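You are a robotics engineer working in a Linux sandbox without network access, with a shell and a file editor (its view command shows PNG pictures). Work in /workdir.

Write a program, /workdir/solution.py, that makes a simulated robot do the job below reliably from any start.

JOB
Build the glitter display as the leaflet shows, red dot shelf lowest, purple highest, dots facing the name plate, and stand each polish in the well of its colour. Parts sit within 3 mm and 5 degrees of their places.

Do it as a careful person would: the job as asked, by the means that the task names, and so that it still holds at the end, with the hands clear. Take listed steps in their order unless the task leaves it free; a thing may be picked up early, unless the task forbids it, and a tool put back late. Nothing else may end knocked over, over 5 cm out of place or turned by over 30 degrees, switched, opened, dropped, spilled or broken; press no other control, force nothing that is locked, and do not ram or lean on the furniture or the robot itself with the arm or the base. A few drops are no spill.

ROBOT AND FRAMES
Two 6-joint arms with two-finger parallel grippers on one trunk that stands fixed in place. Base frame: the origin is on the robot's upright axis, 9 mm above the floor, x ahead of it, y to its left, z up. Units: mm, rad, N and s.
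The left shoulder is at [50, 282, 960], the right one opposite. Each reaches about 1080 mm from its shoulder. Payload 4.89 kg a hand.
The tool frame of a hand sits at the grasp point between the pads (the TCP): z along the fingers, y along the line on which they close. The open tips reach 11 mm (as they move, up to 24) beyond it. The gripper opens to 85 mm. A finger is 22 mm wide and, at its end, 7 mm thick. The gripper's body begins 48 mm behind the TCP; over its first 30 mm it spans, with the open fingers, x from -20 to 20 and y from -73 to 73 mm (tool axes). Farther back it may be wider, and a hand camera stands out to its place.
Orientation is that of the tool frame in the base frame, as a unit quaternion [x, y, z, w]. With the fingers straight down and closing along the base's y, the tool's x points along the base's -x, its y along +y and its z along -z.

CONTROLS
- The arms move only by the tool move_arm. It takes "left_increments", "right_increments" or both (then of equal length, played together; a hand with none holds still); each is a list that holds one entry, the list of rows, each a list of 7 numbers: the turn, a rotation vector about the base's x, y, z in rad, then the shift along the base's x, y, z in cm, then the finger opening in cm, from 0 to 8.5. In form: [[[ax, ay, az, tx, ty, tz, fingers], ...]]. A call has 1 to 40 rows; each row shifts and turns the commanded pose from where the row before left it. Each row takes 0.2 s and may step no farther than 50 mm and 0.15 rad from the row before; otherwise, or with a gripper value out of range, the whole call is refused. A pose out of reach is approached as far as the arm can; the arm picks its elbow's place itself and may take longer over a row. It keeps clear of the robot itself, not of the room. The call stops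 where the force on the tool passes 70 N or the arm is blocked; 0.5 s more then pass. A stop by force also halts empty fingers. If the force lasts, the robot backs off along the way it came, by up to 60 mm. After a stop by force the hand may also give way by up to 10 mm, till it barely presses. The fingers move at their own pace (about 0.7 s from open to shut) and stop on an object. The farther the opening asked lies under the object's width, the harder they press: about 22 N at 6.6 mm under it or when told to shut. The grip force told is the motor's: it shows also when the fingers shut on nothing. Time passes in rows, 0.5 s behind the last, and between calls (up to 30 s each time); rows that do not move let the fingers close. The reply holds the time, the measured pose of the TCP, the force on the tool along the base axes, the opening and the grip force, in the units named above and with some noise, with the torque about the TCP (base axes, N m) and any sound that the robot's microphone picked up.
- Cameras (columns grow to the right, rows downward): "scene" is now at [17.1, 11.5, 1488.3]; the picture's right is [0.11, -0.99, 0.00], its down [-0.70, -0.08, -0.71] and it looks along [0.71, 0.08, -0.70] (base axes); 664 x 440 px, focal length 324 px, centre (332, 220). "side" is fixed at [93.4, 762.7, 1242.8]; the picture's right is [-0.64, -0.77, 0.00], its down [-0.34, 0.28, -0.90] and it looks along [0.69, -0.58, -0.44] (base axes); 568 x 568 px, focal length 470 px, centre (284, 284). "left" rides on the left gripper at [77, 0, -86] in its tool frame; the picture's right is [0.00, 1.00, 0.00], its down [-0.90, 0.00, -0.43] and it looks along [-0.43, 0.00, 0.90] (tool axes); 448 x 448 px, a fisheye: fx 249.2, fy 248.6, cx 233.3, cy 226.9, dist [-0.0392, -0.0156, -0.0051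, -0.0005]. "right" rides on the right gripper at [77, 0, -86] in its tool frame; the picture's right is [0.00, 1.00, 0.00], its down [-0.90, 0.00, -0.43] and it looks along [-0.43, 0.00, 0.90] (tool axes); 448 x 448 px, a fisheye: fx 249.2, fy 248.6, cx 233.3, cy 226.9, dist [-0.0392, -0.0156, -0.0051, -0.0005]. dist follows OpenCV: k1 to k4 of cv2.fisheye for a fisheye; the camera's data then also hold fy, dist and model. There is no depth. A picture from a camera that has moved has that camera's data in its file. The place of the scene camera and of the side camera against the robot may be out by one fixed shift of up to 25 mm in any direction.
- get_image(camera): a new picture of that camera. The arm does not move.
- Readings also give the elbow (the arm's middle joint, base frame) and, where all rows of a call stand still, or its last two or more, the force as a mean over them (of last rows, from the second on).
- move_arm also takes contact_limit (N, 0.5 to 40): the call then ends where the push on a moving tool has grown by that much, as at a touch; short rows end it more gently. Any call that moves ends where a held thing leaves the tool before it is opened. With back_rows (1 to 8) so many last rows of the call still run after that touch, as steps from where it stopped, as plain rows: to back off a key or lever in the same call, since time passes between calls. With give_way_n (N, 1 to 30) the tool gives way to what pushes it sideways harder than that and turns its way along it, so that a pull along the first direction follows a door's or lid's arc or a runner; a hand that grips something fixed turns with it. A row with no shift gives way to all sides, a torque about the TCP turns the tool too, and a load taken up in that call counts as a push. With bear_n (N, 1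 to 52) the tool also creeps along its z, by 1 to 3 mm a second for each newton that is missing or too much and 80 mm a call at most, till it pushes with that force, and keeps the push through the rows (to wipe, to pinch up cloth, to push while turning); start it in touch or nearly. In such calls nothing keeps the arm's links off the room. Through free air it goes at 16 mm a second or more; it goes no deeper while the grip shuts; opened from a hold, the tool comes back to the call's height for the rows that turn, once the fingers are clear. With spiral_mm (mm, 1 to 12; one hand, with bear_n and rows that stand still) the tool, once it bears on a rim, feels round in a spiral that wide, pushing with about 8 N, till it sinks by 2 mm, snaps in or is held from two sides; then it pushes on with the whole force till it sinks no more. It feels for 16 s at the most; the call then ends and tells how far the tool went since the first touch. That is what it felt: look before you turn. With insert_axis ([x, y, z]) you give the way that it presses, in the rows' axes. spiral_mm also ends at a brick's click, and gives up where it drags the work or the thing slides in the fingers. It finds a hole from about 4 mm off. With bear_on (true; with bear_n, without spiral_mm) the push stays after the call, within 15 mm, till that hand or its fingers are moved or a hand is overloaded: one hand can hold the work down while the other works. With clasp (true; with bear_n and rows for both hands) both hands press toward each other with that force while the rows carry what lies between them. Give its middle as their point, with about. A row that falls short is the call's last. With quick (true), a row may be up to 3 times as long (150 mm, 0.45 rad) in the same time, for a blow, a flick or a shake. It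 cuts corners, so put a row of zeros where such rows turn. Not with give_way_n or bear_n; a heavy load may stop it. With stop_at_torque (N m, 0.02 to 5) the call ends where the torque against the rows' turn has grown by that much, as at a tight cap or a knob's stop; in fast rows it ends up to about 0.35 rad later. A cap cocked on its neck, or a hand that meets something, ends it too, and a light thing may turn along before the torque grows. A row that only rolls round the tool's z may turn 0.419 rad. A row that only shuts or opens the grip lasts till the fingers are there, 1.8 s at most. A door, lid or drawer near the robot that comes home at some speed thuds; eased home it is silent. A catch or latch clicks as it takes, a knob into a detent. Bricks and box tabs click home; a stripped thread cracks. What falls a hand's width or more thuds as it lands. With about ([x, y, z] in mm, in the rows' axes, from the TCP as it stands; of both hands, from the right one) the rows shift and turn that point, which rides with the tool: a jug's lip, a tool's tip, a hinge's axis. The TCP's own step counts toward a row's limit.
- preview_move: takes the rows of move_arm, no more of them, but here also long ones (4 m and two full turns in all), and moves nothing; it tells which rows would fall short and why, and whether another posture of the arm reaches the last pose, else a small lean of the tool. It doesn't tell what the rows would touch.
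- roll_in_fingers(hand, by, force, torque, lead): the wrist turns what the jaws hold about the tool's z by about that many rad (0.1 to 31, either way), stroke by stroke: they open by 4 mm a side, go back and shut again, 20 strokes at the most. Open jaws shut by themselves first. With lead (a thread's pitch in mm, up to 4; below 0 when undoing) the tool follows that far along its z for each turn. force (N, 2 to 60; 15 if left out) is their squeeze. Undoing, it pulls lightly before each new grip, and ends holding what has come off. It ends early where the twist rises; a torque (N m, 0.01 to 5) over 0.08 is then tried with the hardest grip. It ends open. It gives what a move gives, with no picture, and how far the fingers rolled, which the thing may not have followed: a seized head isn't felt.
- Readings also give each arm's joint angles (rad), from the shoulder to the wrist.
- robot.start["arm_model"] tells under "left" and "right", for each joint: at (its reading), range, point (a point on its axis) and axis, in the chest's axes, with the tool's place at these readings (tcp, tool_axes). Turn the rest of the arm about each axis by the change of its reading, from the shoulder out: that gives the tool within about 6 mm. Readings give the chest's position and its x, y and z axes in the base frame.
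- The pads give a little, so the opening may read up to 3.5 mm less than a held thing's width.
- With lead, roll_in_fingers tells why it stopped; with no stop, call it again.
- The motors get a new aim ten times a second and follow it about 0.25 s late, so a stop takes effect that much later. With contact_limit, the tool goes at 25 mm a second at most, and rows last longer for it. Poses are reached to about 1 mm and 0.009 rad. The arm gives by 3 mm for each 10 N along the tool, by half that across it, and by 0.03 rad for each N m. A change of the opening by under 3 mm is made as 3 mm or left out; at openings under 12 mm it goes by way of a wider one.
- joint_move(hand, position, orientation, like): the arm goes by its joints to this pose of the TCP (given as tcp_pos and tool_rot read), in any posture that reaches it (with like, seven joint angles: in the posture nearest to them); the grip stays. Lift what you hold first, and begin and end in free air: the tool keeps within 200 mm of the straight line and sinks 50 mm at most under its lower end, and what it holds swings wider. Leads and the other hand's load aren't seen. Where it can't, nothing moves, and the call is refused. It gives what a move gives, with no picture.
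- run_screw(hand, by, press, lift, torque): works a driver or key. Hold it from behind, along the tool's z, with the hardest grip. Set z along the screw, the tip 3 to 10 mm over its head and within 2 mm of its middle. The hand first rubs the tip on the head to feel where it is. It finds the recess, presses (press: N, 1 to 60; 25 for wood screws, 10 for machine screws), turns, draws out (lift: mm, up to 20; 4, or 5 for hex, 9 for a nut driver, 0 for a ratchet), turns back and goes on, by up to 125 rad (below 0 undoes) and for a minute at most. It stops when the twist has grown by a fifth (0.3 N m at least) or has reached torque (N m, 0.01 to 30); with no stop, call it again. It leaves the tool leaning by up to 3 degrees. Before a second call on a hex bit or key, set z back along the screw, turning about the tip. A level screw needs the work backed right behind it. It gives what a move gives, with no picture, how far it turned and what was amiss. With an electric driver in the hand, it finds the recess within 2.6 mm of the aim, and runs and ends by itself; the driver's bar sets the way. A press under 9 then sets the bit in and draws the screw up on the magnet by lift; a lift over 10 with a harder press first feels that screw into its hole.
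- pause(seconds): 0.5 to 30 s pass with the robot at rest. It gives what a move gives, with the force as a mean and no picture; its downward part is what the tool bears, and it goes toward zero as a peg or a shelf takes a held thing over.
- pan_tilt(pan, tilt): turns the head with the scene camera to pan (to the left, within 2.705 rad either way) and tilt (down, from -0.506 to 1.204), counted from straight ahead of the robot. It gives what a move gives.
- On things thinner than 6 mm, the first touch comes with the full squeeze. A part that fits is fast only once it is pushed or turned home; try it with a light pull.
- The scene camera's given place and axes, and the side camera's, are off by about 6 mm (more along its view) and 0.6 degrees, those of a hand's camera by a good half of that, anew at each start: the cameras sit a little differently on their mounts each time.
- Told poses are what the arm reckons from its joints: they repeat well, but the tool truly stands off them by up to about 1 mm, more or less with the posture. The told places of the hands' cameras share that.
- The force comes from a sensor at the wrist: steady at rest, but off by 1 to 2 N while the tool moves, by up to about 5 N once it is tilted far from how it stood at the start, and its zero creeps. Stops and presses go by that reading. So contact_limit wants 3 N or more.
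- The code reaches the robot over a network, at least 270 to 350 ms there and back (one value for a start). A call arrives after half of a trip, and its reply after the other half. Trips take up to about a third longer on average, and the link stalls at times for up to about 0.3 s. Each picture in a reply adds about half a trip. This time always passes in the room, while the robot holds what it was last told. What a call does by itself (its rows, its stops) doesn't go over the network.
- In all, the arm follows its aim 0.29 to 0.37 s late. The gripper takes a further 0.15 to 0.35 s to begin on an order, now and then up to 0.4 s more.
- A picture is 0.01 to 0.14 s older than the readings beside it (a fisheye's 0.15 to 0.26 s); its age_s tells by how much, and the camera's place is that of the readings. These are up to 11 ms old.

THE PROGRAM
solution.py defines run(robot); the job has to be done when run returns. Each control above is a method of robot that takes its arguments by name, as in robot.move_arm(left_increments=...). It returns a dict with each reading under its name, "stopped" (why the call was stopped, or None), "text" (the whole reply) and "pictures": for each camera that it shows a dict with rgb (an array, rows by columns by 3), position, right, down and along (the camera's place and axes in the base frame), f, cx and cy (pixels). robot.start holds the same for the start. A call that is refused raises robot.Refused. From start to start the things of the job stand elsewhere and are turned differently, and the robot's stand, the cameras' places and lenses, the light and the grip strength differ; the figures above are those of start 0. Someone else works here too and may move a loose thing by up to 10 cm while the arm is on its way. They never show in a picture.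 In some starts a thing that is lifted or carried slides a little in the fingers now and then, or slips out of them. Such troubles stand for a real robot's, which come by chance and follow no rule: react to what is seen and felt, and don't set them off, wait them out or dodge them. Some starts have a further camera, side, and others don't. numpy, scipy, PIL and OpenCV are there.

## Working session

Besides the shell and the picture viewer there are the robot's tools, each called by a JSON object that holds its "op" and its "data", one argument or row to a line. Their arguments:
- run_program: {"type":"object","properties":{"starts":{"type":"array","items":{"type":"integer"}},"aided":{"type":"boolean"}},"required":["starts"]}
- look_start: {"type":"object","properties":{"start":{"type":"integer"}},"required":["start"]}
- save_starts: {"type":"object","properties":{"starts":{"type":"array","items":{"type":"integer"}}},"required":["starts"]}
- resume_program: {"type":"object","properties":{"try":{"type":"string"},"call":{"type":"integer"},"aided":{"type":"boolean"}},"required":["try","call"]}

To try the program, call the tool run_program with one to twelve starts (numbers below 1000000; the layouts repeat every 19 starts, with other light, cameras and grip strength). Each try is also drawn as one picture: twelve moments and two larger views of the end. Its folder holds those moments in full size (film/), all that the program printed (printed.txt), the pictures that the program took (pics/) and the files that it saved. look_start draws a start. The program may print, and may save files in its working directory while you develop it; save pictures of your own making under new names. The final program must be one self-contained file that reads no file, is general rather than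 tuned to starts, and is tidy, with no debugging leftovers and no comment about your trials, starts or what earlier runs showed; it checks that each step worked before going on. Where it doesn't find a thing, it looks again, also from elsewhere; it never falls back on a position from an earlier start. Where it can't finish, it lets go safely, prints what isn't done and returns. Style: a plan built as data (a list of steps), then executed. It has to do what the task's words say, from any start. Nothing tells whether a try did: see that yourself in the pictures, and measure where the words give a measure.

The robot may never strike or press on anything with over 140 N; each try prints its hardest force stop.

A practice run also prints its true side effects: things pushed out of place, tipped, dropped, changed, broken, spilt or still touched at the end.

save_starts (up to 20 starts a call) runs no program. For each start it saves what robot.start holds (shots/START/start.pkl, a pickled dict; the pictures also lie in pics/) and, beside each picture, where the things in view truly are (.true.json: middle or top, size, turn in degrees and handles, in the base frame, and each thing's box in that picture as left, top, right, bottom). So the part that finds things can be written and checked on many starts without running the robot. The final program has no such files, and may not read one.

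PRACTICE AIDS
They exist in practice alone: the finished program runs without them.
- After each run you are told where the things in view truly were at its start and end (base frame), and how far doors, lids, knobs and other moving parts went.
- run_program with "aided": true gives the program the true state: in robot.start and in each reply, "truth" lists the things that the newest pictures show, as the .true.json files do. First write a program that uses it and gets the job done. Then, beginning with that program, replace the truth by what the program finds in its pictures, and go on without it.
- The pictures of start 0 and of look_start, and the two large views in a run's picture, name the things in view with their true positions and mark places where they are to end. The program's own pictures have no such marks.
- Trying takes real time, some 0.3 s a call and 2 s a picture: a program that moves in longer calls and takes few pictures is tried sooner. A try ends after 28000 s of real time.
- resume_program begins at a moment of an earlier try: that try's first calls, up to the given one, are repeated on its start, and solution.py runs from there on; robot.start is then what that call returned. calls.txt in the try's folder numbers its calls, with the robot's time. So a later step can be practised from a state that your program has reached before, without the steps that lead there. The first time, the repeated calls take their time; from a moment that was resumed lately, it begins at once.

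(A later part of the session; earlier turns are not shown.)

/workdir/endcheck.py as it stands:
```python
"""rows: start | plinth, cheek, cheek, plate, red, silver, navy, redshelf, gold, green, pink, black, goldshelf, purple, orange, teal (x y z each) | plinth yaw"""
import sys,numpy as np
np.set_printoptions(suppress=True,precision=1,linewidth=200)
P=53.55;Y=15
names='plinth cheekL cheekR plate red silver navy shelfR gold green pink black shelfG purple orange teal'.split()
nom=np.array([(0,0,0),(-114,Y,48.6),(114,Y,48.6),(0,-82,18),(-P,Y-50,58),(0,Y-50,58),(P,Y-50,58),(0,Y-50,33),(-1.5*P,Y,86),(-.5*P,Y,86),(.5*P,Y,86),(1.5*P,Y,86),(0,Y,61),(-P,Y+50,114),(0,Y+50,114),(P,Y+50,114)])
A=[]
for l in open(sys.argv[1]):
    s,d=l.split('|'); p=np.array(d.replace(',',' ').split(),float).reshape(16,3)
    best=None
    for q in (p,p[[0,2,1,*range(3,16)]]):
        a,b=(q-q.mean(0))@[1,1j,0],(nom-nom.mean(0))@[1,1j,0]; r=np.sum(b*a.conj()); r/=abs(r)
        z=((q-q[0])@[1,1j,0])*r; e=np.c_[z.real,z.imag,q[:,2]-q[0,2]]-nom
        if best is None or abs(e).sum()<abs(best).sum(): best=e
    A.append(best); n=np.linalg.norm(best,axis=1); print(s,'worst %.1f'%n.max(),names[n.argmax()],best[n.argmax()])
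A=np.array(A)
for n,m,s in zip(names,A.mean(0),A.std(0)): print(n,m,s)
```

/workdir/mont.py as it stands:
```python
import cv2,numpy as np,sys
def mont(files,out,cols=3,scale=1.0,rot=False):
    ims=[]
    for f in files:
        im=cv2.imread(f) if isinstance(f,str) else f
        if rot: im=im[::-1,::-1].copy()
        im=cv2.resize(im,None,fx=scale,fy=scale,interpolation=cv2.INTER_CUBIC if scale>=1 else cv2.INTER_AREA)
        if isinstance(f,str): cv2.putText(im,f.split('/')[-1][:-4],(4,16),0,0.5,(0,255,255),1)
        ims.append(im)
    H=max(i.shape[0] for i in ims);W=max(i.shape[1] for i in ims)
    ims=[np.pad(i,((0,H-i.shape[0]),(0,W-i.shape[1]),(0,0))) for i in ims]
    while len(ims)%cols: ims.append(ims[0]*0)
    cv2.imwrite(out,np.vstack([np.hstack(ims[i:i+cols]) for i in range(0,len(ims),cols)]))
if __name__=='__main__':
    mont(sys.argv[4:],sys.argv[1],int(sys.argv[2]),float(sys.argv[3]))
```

{"op": "run_program", "data": {
  "starts": [86,87,88,89,90,91,92,93,94,95],
  "aided": false
}}

```text
start 86: the program ran to its end; ended at 881 s after 326 calls; force stops 0; side effects: none; picture: runs/017_start86/film.png
truly, at the start (base frame, mm): display plinth middle [888.0, 4.0, 755.0], turned 178.0 degrees; stepped cheek middle [895.0, -133.0, 790.0], turned -91.0 degrees; stepped cheek middle [887.0, -174.0, 790.0], turned -92.0 degrees; name plate middle [693.0, 239.0, 759.0], turned -59.0 degrees; ruby red glitter nail polish middle [1070.0, -249.0, 771.0], turned 38.0 degrees; frost silver glitter nail polish middle [860.0, -242.0, 771.0], turned -110.0 degrees; deep navy glitter nail polish middle [757.0, -150.0, 771.0], turned 123.0 degrees; red dot shelf middle [885.0, 319.0, 752.0], turned 2.0 degrees; old gold glitter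 nail polish middle [945.0, -250.0, 771.0], turned -29.0 degrees; fern green glitter nail polish middle [838.0, -313.0, 771.0], turned 159.0 degrees; rose pink glitter nail polish middle [656.0, -57.0, 771.0], turned 85.0 degrees; coal black glitter nail polish middle [1026.0, -146.0, 771.0], turned 179.0 degrees; gold dot shelf middle [881.0, 231.0, 752.0], turned -7.0 degrees; grape purple glitter nail polish middle [668.0, -121.0, 771.0], turned -106.0 degrees; blaze orange glitter nail polish middle [692.0, -311.0, 771.0], turned 49.0 degrees; lagoon teal glitter nail polish middle [674.0, -217.0, 771.0], turned 146.0 degrees
truly, at the end (base frame, mm): display plinth middle [888.0, 4.0, 755.0], turned 178.0 degrees; stepped cheek middle [774.0, -7.0, 804.0], turned 178.0 degrees; stepped cheek middle [1001.0, -15.0, 804.0], turned 178.0 degrees; name plate middle [892.0, 86.0, 773.0], turned -2.0 degrees; ruby red glitter nail polish middle [944.0, 38.0, 813.0], turned -10.0 degrees; frost silver glitter nail polish middle [891.0, 40.0, 813.0], turned -97.0 degrees; deep navy glitter nail polish middle [836.0, 41.0, 813.0], turned 91.0 degrees; red dot shelf middle [890.0, 39.0, 788.0], turned 178.0 degrees; old gold glitter nail polish middle [969.0, -13.0, 841.0], turned 29.0 degrees; fern green glitter nail polish middle [916.0, -11.0, 841.0], turned 172.0 degrees; rose pink glitter nail polish middle [862.0, -10.0, 841.0], turned 68.0 degrees; coal black glitter nail polish middle [807.0, -8.0, 841.0], turned 162.0 degrees; gold dot shelf middle [888.0, -11.0, 816.0], turned 178.0 degrees; grape purple glitter nail polish middle [940.0, -63.0, 869.0], turned -108.0 degrees; blaze orange glitter nail polish middle [886.0, -59.0, 869.0], turned 61.0 degrees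; lagoon teal glitter nail polish middle [832.0, -58.0, 869.0], turned 159.0 degrees
The display is built.

start 87: the program ran to its end; ended at 1028 s after 379 calls; force stops 0; side effects: none; picture: runs/017_start87/film.png
truly, at the start (base frame, mm): display plinth middle [934.0, 143.0, 752.0], turned -14.0 degrees; stepped cheek middle [974.0, -58.0, 786.0], turned -111.0 degrees; stepped cheek middle [854.0, -106.0, 786.0], turned -96.0 degrees; name plate middle [705.0, 19.0, 756.0], turned 52.0 degrees; ruby red glitter nail polish middle [677.0, -165.0, 768.0], turned 58.0 degrees; frost silver glitter nail polish middle [795.0, -162.0, 768.0], turned -32.0 degrees; deep navy glitter nail polish middle [708.0, -237.0, 768.0], turned 122.0 degrees; red dot shelf middle [929.0, 367.0, 749.0], turned -8.0 degrees; old gold glitter nail polish middle [927.0, -197.0, 768.0], turned 58.0 degrees; fern green glitter nail polish middle [825.0, -34.0, 768.0], turned 127.0 degrees; rose pink glitter nail polish middle [855.0, -190.0, 768.0], turned -82.0 degrees; coal black glitter nail polish middle [796.0, -271.0, 768.0], turned -152.0 degrees; gold dot shelf middle [736.0, 218.0, 749.0], turned 80.0 degrees; grape purple glitter nail polish middle [788.0, -381.0, 768.0], turned 117.0 degrees; blaze orange glitter nail polish middle [950.0, -267.0, 768.0], turned -109.0 degrees; lagoon teal glitter nail polish middle [1058.0, -293.0, 768.0], turned 80.0 degrees
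truly, at the end (base frame, mm): display plinth middle [934.0, 143.0, 752.0], turned -14.0 degrees; stepped cheek middle [1049.0, 131.0, 800.0], turned -14.0 degrees; stepped cheek middle [827.0, 185.0, 800.0], turned -14.0 degrees; name plate middle [915.0, 64.0, 770.0], turned -14.0 degrees; ruby red glitter nail polish middle [875.0, 123.0, 810.0], turned 136.0 degrees; frost silver glitter nail polish middle [927.0, 109.0, 810.0], turned 30.0 degrees; deep navy glitter nail polish middle [979.0, 96.0, 810.0], turned 168.0 degrees; red dot shelf middle [926.0, 109.0, 785.0], turned -13.0 degrees; old gold glitter nail polish middle [861.0, 176.0, 838.0], turned 90.0 degrees; fern green glitter nail polish middle [912.0, 164.0, 838.0], turned 174.0 degrees; rose pink glitter nail polish middle [965.0, 151.0, 838.0], turned -20.0 degrees; coal black glitter nail polish middle [1016.0, 138.0, 838.0], turned -105.0 degrees; gold dot shelf middle [938.0, 157.0, 813.0], turned -14.0 degrees; grape purple glitter nail polish middle [897.0, 217.0, 866.0], turned 44.0 degrees; blaze orange glitter nail polish middle [950.0, 205.0, 866.0], turned -62.0 degrees; lagoon teal glitter nail polish middle [1002.0, 192.0, 866.0], turned 111.0 degrees
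The display is built.

start 88: the program ran to its end; ended at 857 s after 337 calls; force stops 0; side effects: none; picture: runs/017_start88/film.png
truly, at the start (base frame, mm): display plinth middle [858.0, -23.0, 754.0], turned -4.0 degrees; stepped cheek middle [906.0, -195.0, 788.0], turned -83.0 degrees; stepped cheek middle [849.0, -297.0, 788.0], turned -114.0 degrees; name plate middle [653.0, -129.0, 758.0], turned -95.0 degrees; ruby red glitter nail polish middle [862.0, -404.0, 769.0], turned 173.0 degrees; frost silver glitter nail polish middle [696.0, -328.0, 769.0], turned -50.0 degrees; deep navy glitter nail polish middle [1027.0, -298.0, 769.0], turned -100.0 degrees; red dot shelf middle [834.0, 256.0, 751.0], turned -4.0 degrees; old gold glitter nail polish middle [762.0, -503.0, 769.0], turned 108.0 degrees; fern green glitter nail polish middle [666.0, 74.0, 769.0], turned 77.0 degrees; rose pink glitter nail polish middle [704.0, -435.0, 769.0], turned -128.0 degrees; coal black glitter nail polish middle [761.0, -192.0, 769.0], turned 171.0 degrees; gold dot shelf middle [793.0, 156.0, 751.0], turned -15.0 degrees; grape purple glitter nail polish middle [894.0, -517.0, 769.0], turned -138.0 degrees; blaze orange glitter nail polish middle [800.0, -418.0, 769.0], turned 5.0 degrees; lagoon teal glitter nail polish middle [981.0, -423.0, 769.0], turned -156.0 degrees
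truly, at the end (base frame, mm): display plinth middle [858.0, -23.0, 754.0], turned -4.0 degrees; stepped cheek middle [973.0, -16.0, 802.0], turned -4.0 degrees; stepped cheek middle [746.0, 0.0, 802.0], turned -4.0 degrees; name plate middle [853.0, -105.0, 772.0], turned 176.0 degrees; ruby red glitter nail polish middle [803.0, -54.0, 811.0], turned -116.0 degrees; frost silver glitter nail polish middle [857.0, -57.0, 811.0], turned 6.0 degrees; deep navy glitter nail polish middle [911.0, -61.0, 811.0], turned -60.0 degrees; red dot shelf middle [857.0, -57.0, 787.0], turned -4.0 degrees; old gold glitter nail polish middle [778.0, -1.0, 839.0], turned 149.0 degrees; fern green glitter nail polish middle [834.0, -7.0, 839.0], turned 102.0 degrees; rose pink glitter nail polish middle [888.0, -10.0, 839.0], turned -72.0 degrees; coal black glitter nail polish middle [940.0, -14.0, 839.0], turned -149.0 degrees; gold dot shelf middle [860.0, -8.0, 815.0], turned -4.0 degrees; grape purple glitter nail polish middle [810.0, 45.0, 867.0], turned -97.0 degrees; blaze orange glitter nail polish middle [864.0, 42.0, 867.0], turned 45.0 degrees; lagoon teal glitter nail polish middle [917.0, 37.0, 867.0], turned -115.0 degrees
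The display is built.

start 89: the program ran to its end; ended at 978 s after 364 calls; force stops 0; side effects: none; picture: runs/017_start89/film.png
truly, at the start (base frame, mm): display plinth middle [868.0, -105.0, 750.0], turned -87.0 degrees; stepped cheek middle [923.0, -293.0, 784.0], turned -93.0 degrees; stepped cheek middle [886.0, -330.0, 784.0], turned -89.0 degrees; name plate middle [692.0, -444.0, 754.0], turned -91.0 degrees; ruby red glitter nail polish middle [706.0, -160.0, 766.0], turned 16.0 degrees; frost silver glitter nail polish middle [728.0, -296.0, 766.0], turned -85.0 degrees; deep navy glitter nail polish middle [849.0, -423.0, 766.0], turned -14.0 degrees; red dot shelf middle [836.0, 188.0, 747.0], turned 1.0 degrees; old gold glitter nail polish middle [737.0, -564.0, 766.0], turned 130.0 degrees; fern green glitter nail polish middle [685.0, -237.0, 766.0], turned 64.0 degrees; rose pink glitter nail polish middle [948.0, -534.0, 766.0], turned -108.0 degrees; coal black glitter nail polish middle [1030.0, -541.0, 766.0], turned 152.0 degrees; gold dot shelf middle [796.0, 113.0, 747.0], turned 175.0 degrees; grape purple glitter nail polish middle [839.0, -574.0, 766.0], turned 29.0 degrees; blaze orange glitter nail polish middle [1048.0, -351.0, 766.0], turned 73.0 degrees; lagoon teal glitter nail polish middle [1116.0, -381.0, 766.0], turned 13.0 degrees
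truly, at the end (base frame, mm): display plinth middle [866.0, -106.0, 750.0], turned -86.0 degrees; stepped cheek middle [889.0, -219.0, 798.0], turned -86.0 degrees; stepped cheek middle [873.0, 9.0, 798.0], turned -86.0 degrees; name plate middle [784.0, -111.0, 768.0], turned 94.0 degrees; ruby red glitter nail polish middle [828.0, -54.0, 808.0], turned 20.0 degrees; frost silver glitter nail polish middle [831.0, -108.0, 808.0], turned -65.0 degrees; deep navy glitter nail polish middle [835.0, -162.0, 808.0], turned 4.0 degrees; red dot shelf middle [831.0, -109.0, 783.0], turned -86.0 degrees; old gold glitter nail polish middle [875.0, -25.0, 836.0], turned 180.0 degrees; fern green glitter nail polish middle [879.0, -78.0, 836.0], turned 83.0 degrees; rose pink glitter nail polish middle [883.0, -131.0, 836.0], turned -89.0 degrees; coal black glitter nail polish middle [888.0, -185.0, 836.0], turned 172.0 degrees; gold dot shelf middle [881.0, -105.0, 811.0], turned -86.0 degrees; grape purple glitter nail polish middle [927.0, -47.0, 864.0], turned 63.0 degrees; blaze orange glitter nail polish middle [931.0, -100.0, 864.0], turned 77.0 degrees; lagoon teal glitter nail polish middle [935.0, -154.0, 864.0], turned 17.0 degrees
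Trying to seat the purple dot shelf: it does not sit in the fingers as it should
The display is built.

start 90: the program ran to its end; ended at 848 s after 323 calls; force stops 0; side effects: none; picture: runs/017_start90/film.png
truly, at the start (base frame, mm): display plinth middle [800.0, 63.0, 753.0], turned -82.0 degrees; stepped cheek middle [851.0, -102.0, 787.0], turned -87.0 degrees; stepped cheek middle [896.0, -140.0, 787.0], turned -81.0 degrees; name plate middle [684.0, -164.0, 757.0], turned -3.0 degrees; ruby red glitter nail polish middle [1065.0, -292.0, 769.0], turned 76.0 degrees; frost silver glitter nail polish middle [994.0, -299.0, 769.0], turned 11.0 degrees; deep navy glitter nail polish middle [931.0, -227.0, 769.0], turned -114.0 degrees; red dot shelf middle [752.0, 352.0, 750.0], turned -4.0 degrees; old gold glitter nail polish middle [981.0, -81.0, 769.0], turned 101.0 degrees; fern green glitter nail polish middle [672.0, -368.0, 769.0], turned -111.0 degrees; rose pink glitter nail polish middle [1081.0, -169.0, 769.0], turned 5.0 degrees; coal black glitter nail polish middle [792.0, -250.0, 769.0], turned -146.0 degrees; gold dot shelf middle [808.0, 262.0, 750.0], turned 1.0 degrees; grape purple glitter nail polish middle [629.0, 65.0, 769.0], turned -106.0 degrees; blaze orange glitter nail polish middle [702.0, -258.0, 769.0], turned 81.0 degrees; lagoon teal glitter nail polish middle [837.0, -392.0, 769.0], turned -172.0 degrees
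truly, at the end (base frame, mm): display plinth middle [800.0, 63.0, 753.0], turned -82.0 degrees; stepped cheek middle [800.0, 178.0, 801.0], turned -82.0 degrees; stepped cheek middle [831.0, -48.0, 801.0], turned -82.0 degrees; name plate middle [719.0, 52.0, 771.0], turned 98.0 degrees; ruby red glitter nail polish middle [759.0, 112.0, 811.0], turned 99.0 degrees; frost silver glitter nail polish middle [766.0, 58.0, 811.0], turned 34.0 degrees; deep navy glitter nail polish middle [773.0, 5.0, 811.0], turned -91.0 degrees; red dot shelf middle [766.0, 59.0, 786.0], turned -82.0 degrees; old gold glitter nail polish middle [804.0, 144.0, 839.0], turned 109.0 degrees; fern green glitter nail polish middle [811.0, 92.0, 839.0], turned -73.0 degrees; rose pink glitter nail polish middle [820.0, 39.0, 839.0], turned 28.0 degrees; coal black glitter nail polish middle [826.0, -14.0, 839.0], turned -123.0 degrees; gold dot shelf middle [816.0, 65.0, 814.0], turned -82.0 degrees; grape purple glitter nail polish middle [857.0, 125.0, 867.0], turned -99.0 degrees; blaze orange glitter nail polish middle [865.0, 72.0, 867.0], turned 104.0 degrees; lagoon teal glitter nail polish middle [872.0, 19.0, 867.0], turned -134.0 degrees
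The display is built.

start 91: the program ran to its end; ended at 1061 s after 384 calls; force stops 0; side effects: none; picture: runs/017_start91/film.png
truly, at the start (base frame, mm): display plinth middle [871.0, 168.0, 744.0], turned -161.0 degrees; stepped cheek middle [870.0, -8.0, 778.0], turned -76.0 degrees; stepped cheek middle [868.0, -79.0, 778.0], turned -93.0 degrees; name plate middle [642.0, 200.0, 748.0], turned 56.0 degrees; ruby red glitter nail polish middle [661.0, 102.0, 760.0], turned 45.0 degrees; frost silver glitter nail polish middle [671.0, -127.0, 760.0], turned -83.0 degrees; deep navy glitter nail polish middle [754.0, -343.0, 760.0], turned -116.0 degrees; red dot shelf middle [780.0, 466.0, 741.0], turned -175.0 degrees; old gold glitter nail polish middle [873.0, -199.0, 760.0], turned 157.0 degrees; fern green glitter nail polish middle [751.0, -32.0, 760.0], turned -175.0 degrees; rose pink glitter nail polish middle [743.0, -124.0, 760.0], turned 129.0 degrees; coal black glitter nail polish middle [649.0, -193.0, 760.0], turned -152.0 degrees; gold dot shelf middle [758.0, 361.0, 741.0], turned 12.0 degrees; grape purple glitter nail polish middle [973.0, -193.0, 760.0], turned -84.0 degrees; blaze orange glitter nail polish middle [805.0, -258.0, 760.0], turned -91.0 degrees; lagoon teal glitter nail polish middle [683.0, -36.0, 760.0], turned 36.0 degrees
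truly, at the end (base frame, mm): display plinth middle [870.0, 166.0, 744.0], turned -161.0 degrees; stepped cheek middle [983.0, 189.0, 792.0], turned -161.0 degrees; stepped cheek middle [768.0, 115.0, 792.0], turned -161.0 degrees; name plate middle [844.0, 244.0, 762.0], turned 19.0 degrees; ruby red glitter nail polish middle [910.0, 216.0, 802.0], turned 19.0 degrees; frost silver glitter nail polish middle [859.0, 199.0, 802.0], turned -94.0 degrees; deep navy glitter nail polish middle [809.0, 183.0, 802.0], turned -127.0 degrees; red dot shelf middle [860.0, 199.0, 777.0], turned -161.0 degrees; old gold glitter nail polish middle [952.0, 178.0, 830.0], turned 132.0 degrees; fern green glitter nail polish middle [901.0, 161.0, 830.0], turned 174.0 degrees; rose pink glitter nail polish middle [850.0, 143.0, 830.0], turned 118.0 degrees; coal black glitter nail polish middle [800.0, 127.0, 830.0], turned -133.0 degrees; gold dot shelf middle [875.0, 153.0, 805.0], turned -161.0 degrees; grape purple glitter nail polish middle [943.0, 122.0, 858.0], turned -35.0 degrees; blaze orange glitter nail polish middle [891.0, 106.0, 858.0], turned -56.0 degrees; lagoon teal glitter nail polish middle [841.0, 89.0, 858.0], turned -43.0 degrees
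Trying to seat the teal polish: it slipped out of the fingers
The display is built.

start 92: the program ran to its end; ended at 944 s after 360 calls; force stops 0; side effects: none; picture: runs/017_start92/film.png
truly, at the start (base frame, mm): display plinth middle [895.0, 1.0, 745.0], turned 154.0 degrees; stepped cheek middle [894.0, -197.0, 780.0], turned -98.0 degrees; stepped cheek middle [880.0, -235.0, 780.0], turned -96.0 degrees; name plate middle [664.0, -219.0, 749.0], turned -113.0 degrees; ruby red glitter nail polish middle [997.0, -411.0, 761.0], turned -7.0 degrees; frost silver glitter nail polish middle [914.0, -388.0, 761.0], turned -92.0 degrees; deep navy glitter nail polish middle [763.0, -374.0, 761.0], turned 160.0 degrees; red dot shelf middle [822.0, 272.0, 742.0], turned -6.0 degrees; old gold glitter nail polish middle [890.0, -488.0, 761.0], turned -107.0 degrees; fern green glitter nail polish middle [665.0, -370.0, 761.0], turned 33.0 degrees; rose pink glitter nail polish middle [809.0, -298.0, 761.0], turned -170.0 degrees; coal black glitter nail polish middle [737.0, -312.0, 761.0], turned -110.0 degrees; gold dot shelf middle [793.0, 202.0, 742.0], turned -4.0 degrees; grape purple glitter nail polish middle [747.0, -194.0, 761.0], turned -9.0 degrees; blaze orange glitter nail polish middle [667.0, -53.0, 761.0], turned 27.0 degrees; lagoon teal glitter nail polish middle [725.0, -488.0, 761.0], turned -7.0 degrees
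truly, at the end (base frame, mm): display plinth middle [895.0, 1.0, 745.0], turned 154.0 degrees; stepped cheek middle [786.0, 37.0, 794.0], turned 154.0 degrees; stepped cheek middle [991.0, -63.0, 794.0], turned 154.0 degrees; name plate middle [931.0, 74.0, 763.0], turned -26.0 degrees; ruby red glitter nail polish middle [959.0, 9.0, 803.0], turned -48.0 degrees; frost silver glitter nail polish middle [910.0, 32.0, 803.0], turned -133.0 degrees; deep navy glitter nail polish middle [862.0, 55.0, 803.0], turned 44.0 degrees; red dot shelf middle [910.0, 32.0, 778.0], turned 154.0 degrees; old gold glitter nail polish middle [960.0, -48.0, 831.0], turned -58.0 degrees; fern green glitter nail polish middle [912.0, -24.0, 831.0], turned 97.0 degrees; rose pink glitter nail polish middle [864.0, -1.0, 831.0], turned -121.0 degrees; coal black glitter nail polish middle [816.0, 23.0, 831.0], turned -61.0 degrees; gold dot shelf middle [888.0, -13.0, 806.0], turned 154.0 degrees; grape purple glitter nail polish middle [914.0, -81.0, 859.0], turned -6.0 degrees; blaze orange glitter nail polish middle [866.0, -57.0, 859.0], turned 31.0 degrees; lagoon teal glitter nail polish middle [819.0, -34.0, 859.0], turned 26.0 degrees
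Trying to seat the gold dot shelf: the fingers met something on their way down
Trying to seat the gold dot shelf: the gold dot shelf is not where it was
The display is built.

start 93: the program ran to its end; ended at 941 s after 331 calls; force stops 0; side effects: none; picture: runs/017_start93/film.png
truly, at the start (base frame, mm): display plinth middle [855.0, 73.0, 748.0], turned -173.0 degrees; stepped cheek middle [825.0, -114.0, 782.0], turned -71.0 degrees; stepped cheek middle [914.0, -187.0, 782.0], turned -93.0 degrees; name plate middle [669.0, -17.0, 752.0], turned -91.0 degrees; ruby red glitter nail polish middle [1092.0, -288.0, 764.0], turned -156.0 degrees; frost silver glitter nail polish middle [661.0, -167.0, 764.0], turned -143.0 degrees; deep navy glitter nail polish middle [1051.0, -211.0, 764.0], turned -99.0 degrees; red dot shelf middle [803.0, 355.0, 745.0], turned -10.0 degrees; old gold glitter nail polish middle [725.0, -281.0, 764.0], turned 36.0 degrees; fern green glitter nail polish middle [762.0, -203.0, 764.0], turned 143.0 degrees; rose pink glitter nail polish middle [755.0, -366.0, 764.0], turned -73.0 degrees; coal black glitter nail polish middle [953.0, -347.0, 764.0], turned -102.0 degrees; gold dot shelf middle [881.0, 262.0, 745.0], turned 1.0 degrees; grape purple glitter nail polish middle [643.0, -290.0, 764.0], turned 129.0 degrees; blaze orange glitter nail polish middle [993.0, -109.0, 764.0], turned 69.0 degrees; lagoon teal glitter nail polish middle [858.0, -316.0, 764.0], turned -134.0 degrees
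truly, at the end (base frame, mm): display plinth middle [855.0, 73.0, 748.0], turned -173.0 degrees; stepped cheek middle [744.0, 45.0, 796.0], turned -173.0 degrees; stepped cheek middle [970.0, 73.0, 796.0], turned -173.0 degrees; name plate middle [846.0, 155.0, 766.0], turned 7.0 degrees; ruby red glitter nail polish middle [904.0, 116.0, 806.0], turned -179.0 degrees; frost silver glitter nail polish middle [850.0, 107.0, 806.0], turned -168.0 degrees; deep navy glitter nail polish middle [797.0, 103.0, 806.0], turned -137.0 degrees; red dot shelf middle [851.0, 109.0, 781.0], turned -173.0 degrees; old gold glitter nail polish middle [937.0, 69.0, 834.0], turned 43.0 degrees; fern green glitter nail polish middle [883.0, 63.0, 834.0], turned 135.0 degrees; rose pink glitter nail polish middle [831.0, 56.0, 834.0], turned -51.0 degrees; coal black glitter nail polish middle [778.0, 50.0, 834.0], turned -94.0 degrees; gold dot shelf middle [857.0, 59.0, 809.0], turned -173.0 degrees; grape purple glitter nail polish middle [916.0, 17.0, 862.0], turned 151.0 degrees; blaze orange glitter nail polish middle [863.0, 10.0, 862.0], turned 76.0 degrees; lagoon teal glitter nail polish middle [810.0, 4.0, 862.0], turned -112.0 degrees
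The display is built.

start 94: the program ran to its end; ended at 1071 s after 394 calls; force stops 0; side effects: none; picture: runs/017_start94/film.png
truly, at the start (base frame, mm): display plinth middle [878.0, 184.0, 754.0], turned 171.0 degrees; stepped cheek middle [891.0, -86.0, 789.0], turned -119.0 degrees; stepped cheek middle [862.0, -165.0, 789.0], turned -89.0 degrees; name plate middle [687.0, 187.0, 758.0], turned 110.0 degrees; ruby red glitter nail polish middle [870.0, -354.0, 770.0], turned -102.0 degrees; frost silver glitter nail polish middle [581.0, -233.0, 770.0], turned 39.0 degrees; deep navy glitter nail polish middle [696.0, -68.0, 770.0], turned 108.0 degrees; red dot shelf middle [918.0, 372.0, 751.0], turned 5.0 degrees; old gold glitter nail polish middle [931.0, -227.0, 770.0], turned -174.0 degrees; fern green glitter nail polish middle [728.0, -145.0, 770.0], turned 99.0 degrees; rose pink glitter nail polish middle [659.0, -330.0, 770.0], turned 83.0 degrees; coal black glitter nail polish middle [641.0, -226.0, 770.0], turned -7.0 degrees; gold dot shelf middle [617.0, 124.0, 751.0], turned 88.0 degrees; grape purple glitter nail polish middle [627.0, -133.0, 770.0], turned -11.0 degrees; blaze orange glitter nail polish middle [855.0, -264.0, 770.0], turned -23.0 degrees; lagoon teal glitter nail polish middle [705.0, -244.0, 770.0], turned 180.0 degrees
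truly, at the end (base frame, mm): display plinth middle [878.0, 184.0, 754.0], turned 171.0 degrees; stepped cheek middle [988.0, 151.0, 803.0], turned 171.0 degrees; stepped cheek middle [763.0, 188.0, 803.0], turned 171.0 degrees; name plate middle [890.0, 265.0, 772.0], turned 171.0 degrees; ruby red glitter nail polish middle [938.0, 210.0, 812.0], turned -111.0 degrees; frost silver glitter nail polish middle [883.0, 219.0, 812.0], turned 134.0 degrees; deep navy glitter nail polish middle [830.0, 227.0, 812.0], turned -170.0 degrees; red dot shelf middle [883.0, 218.0, 787.0], turned 171.0 degrees; old gold glitter nail polish middle [955.0, 157.0, 840.0], turned 176.0 degrees; fern green glitter nail polish middle [903.0, 166.0, 840.0], turned 60.0 degrees; rose pink glitter nail polish middle [850.0, 175.0, 840.0], turned 73.0 degrees; coal black glitter nail polish middle [797.0, 184.0, 840.0], turned 29.0 degrees; gold dot shelf middle [875.0, 170.0, 815.0], turned 171.0 degrees; grape purple glitter nail polish middle [920.0, 112.0, 868.0], turned 10.0 degrees; blaze orange glitter nail polish middle [868.0, 120.0, 868.0], turned 13.0 degrees; lagoon teal glitter nail polish middle [814.0, 130.0, 868.0], turned -145.0 degrees
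The display is built.

start 95: the program ran to its end; ended at 1251 s after 441 calls; force stops 0; side effects: none; picture: runs/017_start95/film.png
truly, at the start (base frame, mm): display plinth middle [855.0, 115.0, 750.0], turned -90.0 degrees; stepped cheek middle [926.0, -88.0, 785.0], turned -97.0 degrees; stepped cheek middle [918.0, -143.0, 785.0], turned -86.0 degrees; name plate middle [673.0, 200.0, 754.0], turned 124.0 degrees; ruby red glitter nail polish middle [1018.0, -206.0, 766.0], turned 0.0 degrees; frost silver glitter nail polish middle [820.0, -200.0, 766.0], turned 138.0 degrees; deep navy glitter nail polish middle [816.0, -323.0, 766.0], turned -52.0 degrees; red dot shelf middle [921.0, 379.0, 747.0], turned -178.0 degrees; old gold glitter nail polish middle [753.0, -325.0, 766.0], turned -86.0 degrees; fern green glitter nail polish middle [773.0, -83.0, 766.0], turned 140.0 degrees; rose pink glitter nail polish middle [1041.0, 29.0, 766.0], turned -2.0 degrees; coal black glitter nail polish middle [648.0, -376.0, 766.0], turned -31.0 degrees; gold dot shelf middle [844.0, 298.0, 747.0], turned -1.0 degrees; grape purple glitter nail polish middle [1066.0, -288.0, 766.0], turned -56.0 degrees; blaze orange glitter nail polish middle [939.0, -270.0, 766.0], turned 73.0 degrees; lagoon teal glitter nail polish middle [665.0, -244.0, 766.0], turned -19.0 degrees
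truly, at the end (base frame, mm): display plinth middle [851.0, 111.0, 750.0], turned -93.0 degrees; stepped cheek middle [870.0, 225.0, 799.0], turned -92.0 degrees; stepped cheek middle [861.0, -3.0, 799.0], turned -92.0 degrees; name plate middle [768.0, 115.0, 768.0], turned 88.0 degrees; ruby red glitter nail polish middle [819.0, 166.0, 808.0], turned 13.0 degrees; frost silver glitter nail polish middle [817.0, 112.0, 808.0], turned 166.0 degrees; deep navy glitter nail polish middle [814.0, 59.0, 808.0], turned -24.0 degrees; red dot shelf middle [816.0, 112.0, 783.0], turned -92.0 degrees; old gold glitter nail polish middle [869.0, 190.0, 836.0], turned -43.0 degrees; fern green glitter nail polish middle [867.0, 138.0, 836.0], turned -112.0 degrees; rose pink glitter nail polish middle [864.0, 84.0, 836.0], turned -127.0 degrees; coal black glitter nail polish middle [861.0, 31.0, 836.0], turned 11.0 degrees; gold dot shelf middle [865.0, 111.0, 811.0], turned -92.0 degrees; grape purple glitter nail polish middle [918.0, 162.0, 864.0], turned -29.0 degrees; blaze orange glitter nail polish middle [916.0, 109.0, 864.0], turned 100.0 degrees; lagoon teal glitter nail polish middle [913.0, 55.0, 864.0], turned 9.0 degrees
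Trying to clear the way: it slipped out of the fingers
Trying to seat the green polish: it slipped out of the fingers
The display is built.
```

```bash
cd /workdir && cp solution.py final_v2.py && cat > end017.txt <<'E'
86|888 4 755 774 -7 804 1001 -15 804 892 86 773 944 38 813 891 40 813 836 41 813 890 39 788 969 -13 841 916 -11 841 862 -10 841 807 -8 841 888 -11 816 940 -63 869 886 -59 869 832 -58 869
87|934 143 752 1049 131 800 827 185 800 915 64 770 875 123 810 927 109 810 979 96 810 926 109 785 861 176 838 912 164 838 965 151 838 1016 138 838 938 157 813 897 217 866 950 205 866 1002 192 866
88|858 -23 754 973 -16 802 746 0 802 853 -105 772 803 -54 811 857 -57 811 911 -61 811 857 -57 787 778 -1 839 834 -7 839 888 -10 839 940 -14 839 860 -8 815 810 45 867 864 42 867 917 37 867
89|866 -106 750 889 -219 798 873 9 798 784 -111 768 828 -54 808 831 -108 808 835 -162 808 831 -109 783 875 -25 836 879 -78 836 883 -131 836 888 -185 836 881 -105 811 927 -47 864 931 -100 864 935 -154 864
90|800 63 753 800 178 801 831 -48 801 719 52 771 759 112 811 766 58 811 773 5 811 766 59 786 804 144 839 811 92 839 820 39 839 826 -14 839 816 65 814 857 125 867 865 72 867 872 19 867
91|870 166 744 983 189 792 768 115 792 844 244 762 910 216 802 859 199 802 809 183 802 860 199 777 952 178 830 901 161 830 850 143 830 800 127 830 875 153 805 943 122 858 891 106 858 841 89 858
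92|895 1 745 786 37 794 991 -63 794 931 74 763 959 9 803 910 32 803 862 55 803 910 32 778 960 -48 831 912 -24 831 864 -1 831 816 23 831 888 -13 806 914 -81 859 866 -57 859 819 -34 859
93|855 73 748 744 45 796 970 73 796 846 155 766 904 116 806 850 107 806 797 103 806 851 109 781 937 69 834 883 63 834 831 56 834 778 50 834 857 59 809 916 17 862 863 10 862 810 4 862
94|878 184 754 988 151 803 763 188 803 890 265 772 938 210 812 883 219 812 830 227 812 883 218 787 955 157 840 903 166 840 850 175 840 797 184 840 875 170 815 920 112 868 868 120 868 814 130 868
95|851 111 750 870 225 799 861 -3 799 768 115 768 819 166 808 817 112 808 814 59 808 816 112 783 869 190 836 867 138 836 864 84 836 861 31 836 865 111 811 918 162 864 916 109 864 913 55 864
E
python3 endcheck.py end017.txt; python3 endpics.py 017; ls runs/017_start95 | head; cat runs/017_start95/printed.txt; grep -il "thud" runs/017_start*/calls.txt; grep -i -n "thud\|sound" runs/017_start*/calls.txt | cut -c1-250 | head
```

```text
86 worst 2.0 green [-1.8 -1.   0. ]
87 worst 1.9 purple [ 0.  -1.9  0. ]
88 worst 2.4 pink [ 2.2  0.1 -1. ]
89 worst 1.4 red [-1.1  0.9  0. ]
90 worst 1.6 pink [-0.3  1.5  0. ]
91 worst 1.9 teal [-1.3 -1.4  0. ]
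92 worst 1.0 navy [-0.2  1.   0. ]
93 worst 2.1 teal [-0.5 -2.   0. ]
94 worst 1.9 black [-0.4 -1.9  0. ]
95 worst 1.8 black [-0.8 -1.6  0. ]
plinth [0. 0. 0.] [0. 0. 0.]
cheekL [-0.  -0.1 -0.2] [0.4 0.5 0.5]
cheekR [-0.1  0.1 -0.2] [0.5 0.5 0.5]
plate [-0.2 -0.   0. ] [0.8 0.5 0. ]
red [-0.4  0.2 -0.1] [0.8 1.  0.3]
silver [ 0.3  0.3 -0.1] [0.9 0.6 0.3]
navy [ 0.3  0.  -0.1] [0.9 0.8 0.3]
shelfR [0.  0.2 0. ] [0.7 0.6 0. ]
gold [-0.1 -0.2 -0.1] [0.9 0.7 0.3]
green [-0.2 -0.5 -0.1] [0.9 0.6 0.3]
pink [-0.1 -0.1 -0.1] [1.  0.8 0.3]
black [-0.2 -0.5 -0.1] [0.7 0.9 0.3]
shelfG [ 0.1 -0.2  0. ] [0.5 0.7 0. ]
purple [-0.2 -0.5 -0.1] [0.6 0.8 0.3]
orange [-0.1 -0.5 -0.1] [0.7 0.8 0.3]
teal [-0.1 -0.8 -0.1] [0.7 0.7 0.3]
calls.txt
film
film.png
pics
printed.txt
solution.py
Trying to clear the way: it slipped out of the fingers
Trying to seat the green polish: it slipped out of the fingers
The display is built.
```

View /workdir/pics/a.png

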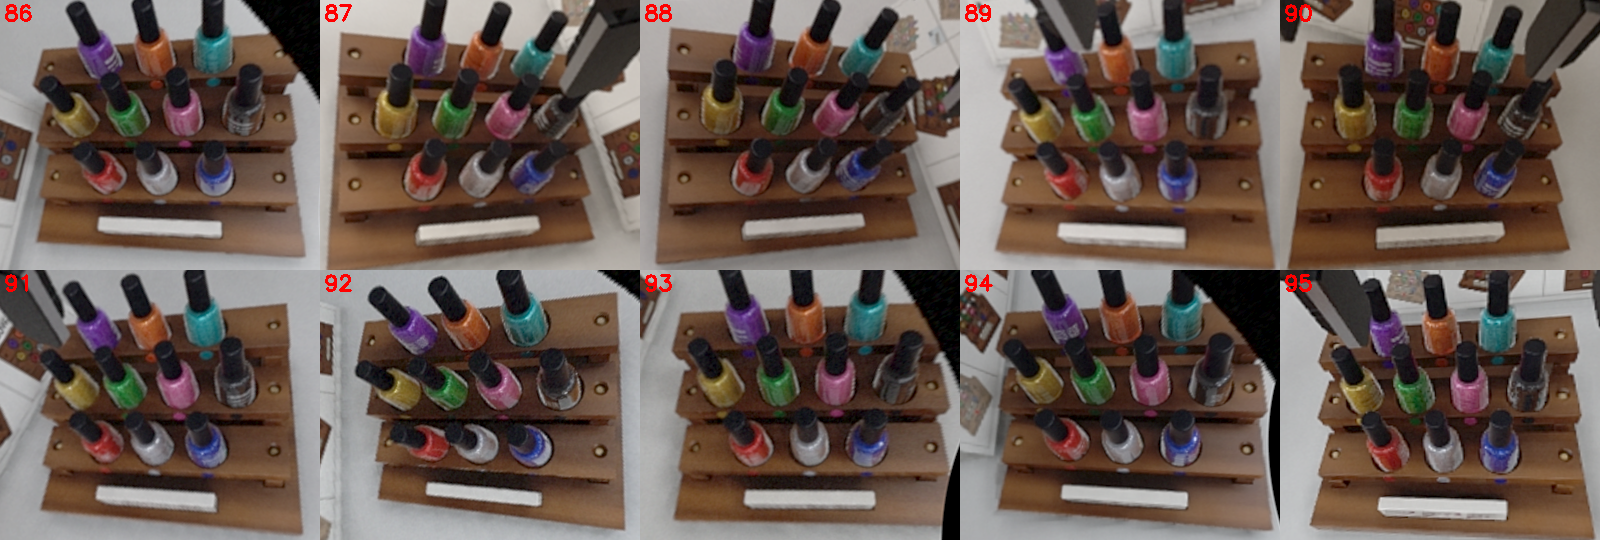

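```bash
cd /workdir && head -5 runs/017_start95/calls.txt | cut -c1-300; grep -n -i "stop\|left the\|slip" runs/017_start95/calls.txt | cut -c1-260 | head -50; cat pick.py; ls runs/017_start95/pics | grep -c png
```

```text
1 2.7 s move_arm
2 6.1 s move_arm
3 6.6 s get_image
4 9.4 s move_arm
5 9.9 s get_image
import sys,glob,cv2
from mont import mont
ims=[]
for a in sys.argv[3:]:
    run,ns=a.split(':'); d=f'/workdir/runs/{run}/'
    idx=[int(l.split()[0]) for l in open(d+'calls.txt') if 'get_image' in l]; fs=sorted((f for f in glob.glob(d+'pics/*.png') if '/000_' not in f),key=lambda g:int(g.split('/')[-1].split('_')[0]))
    idx=idx[len(idx)-len(fs):]
    for n in map(int,ns.split(',')):
        j=min(range(len(idx)),key=lambda j:abs(idx[j]-n)); im=((cv2.imread(fs[j])[::-1,::-1]/255.)**.7*255).astype('uint8').copy(); cv2.putText(im,f'{run[4:]}:{idx[j]}',(4,20),0,.7,(0,255,255),2); ims.append(im)
mont(ims,'/workdir/pics/a.png',int(sys.argv[1]),float(sys.argv[2]))
138
```

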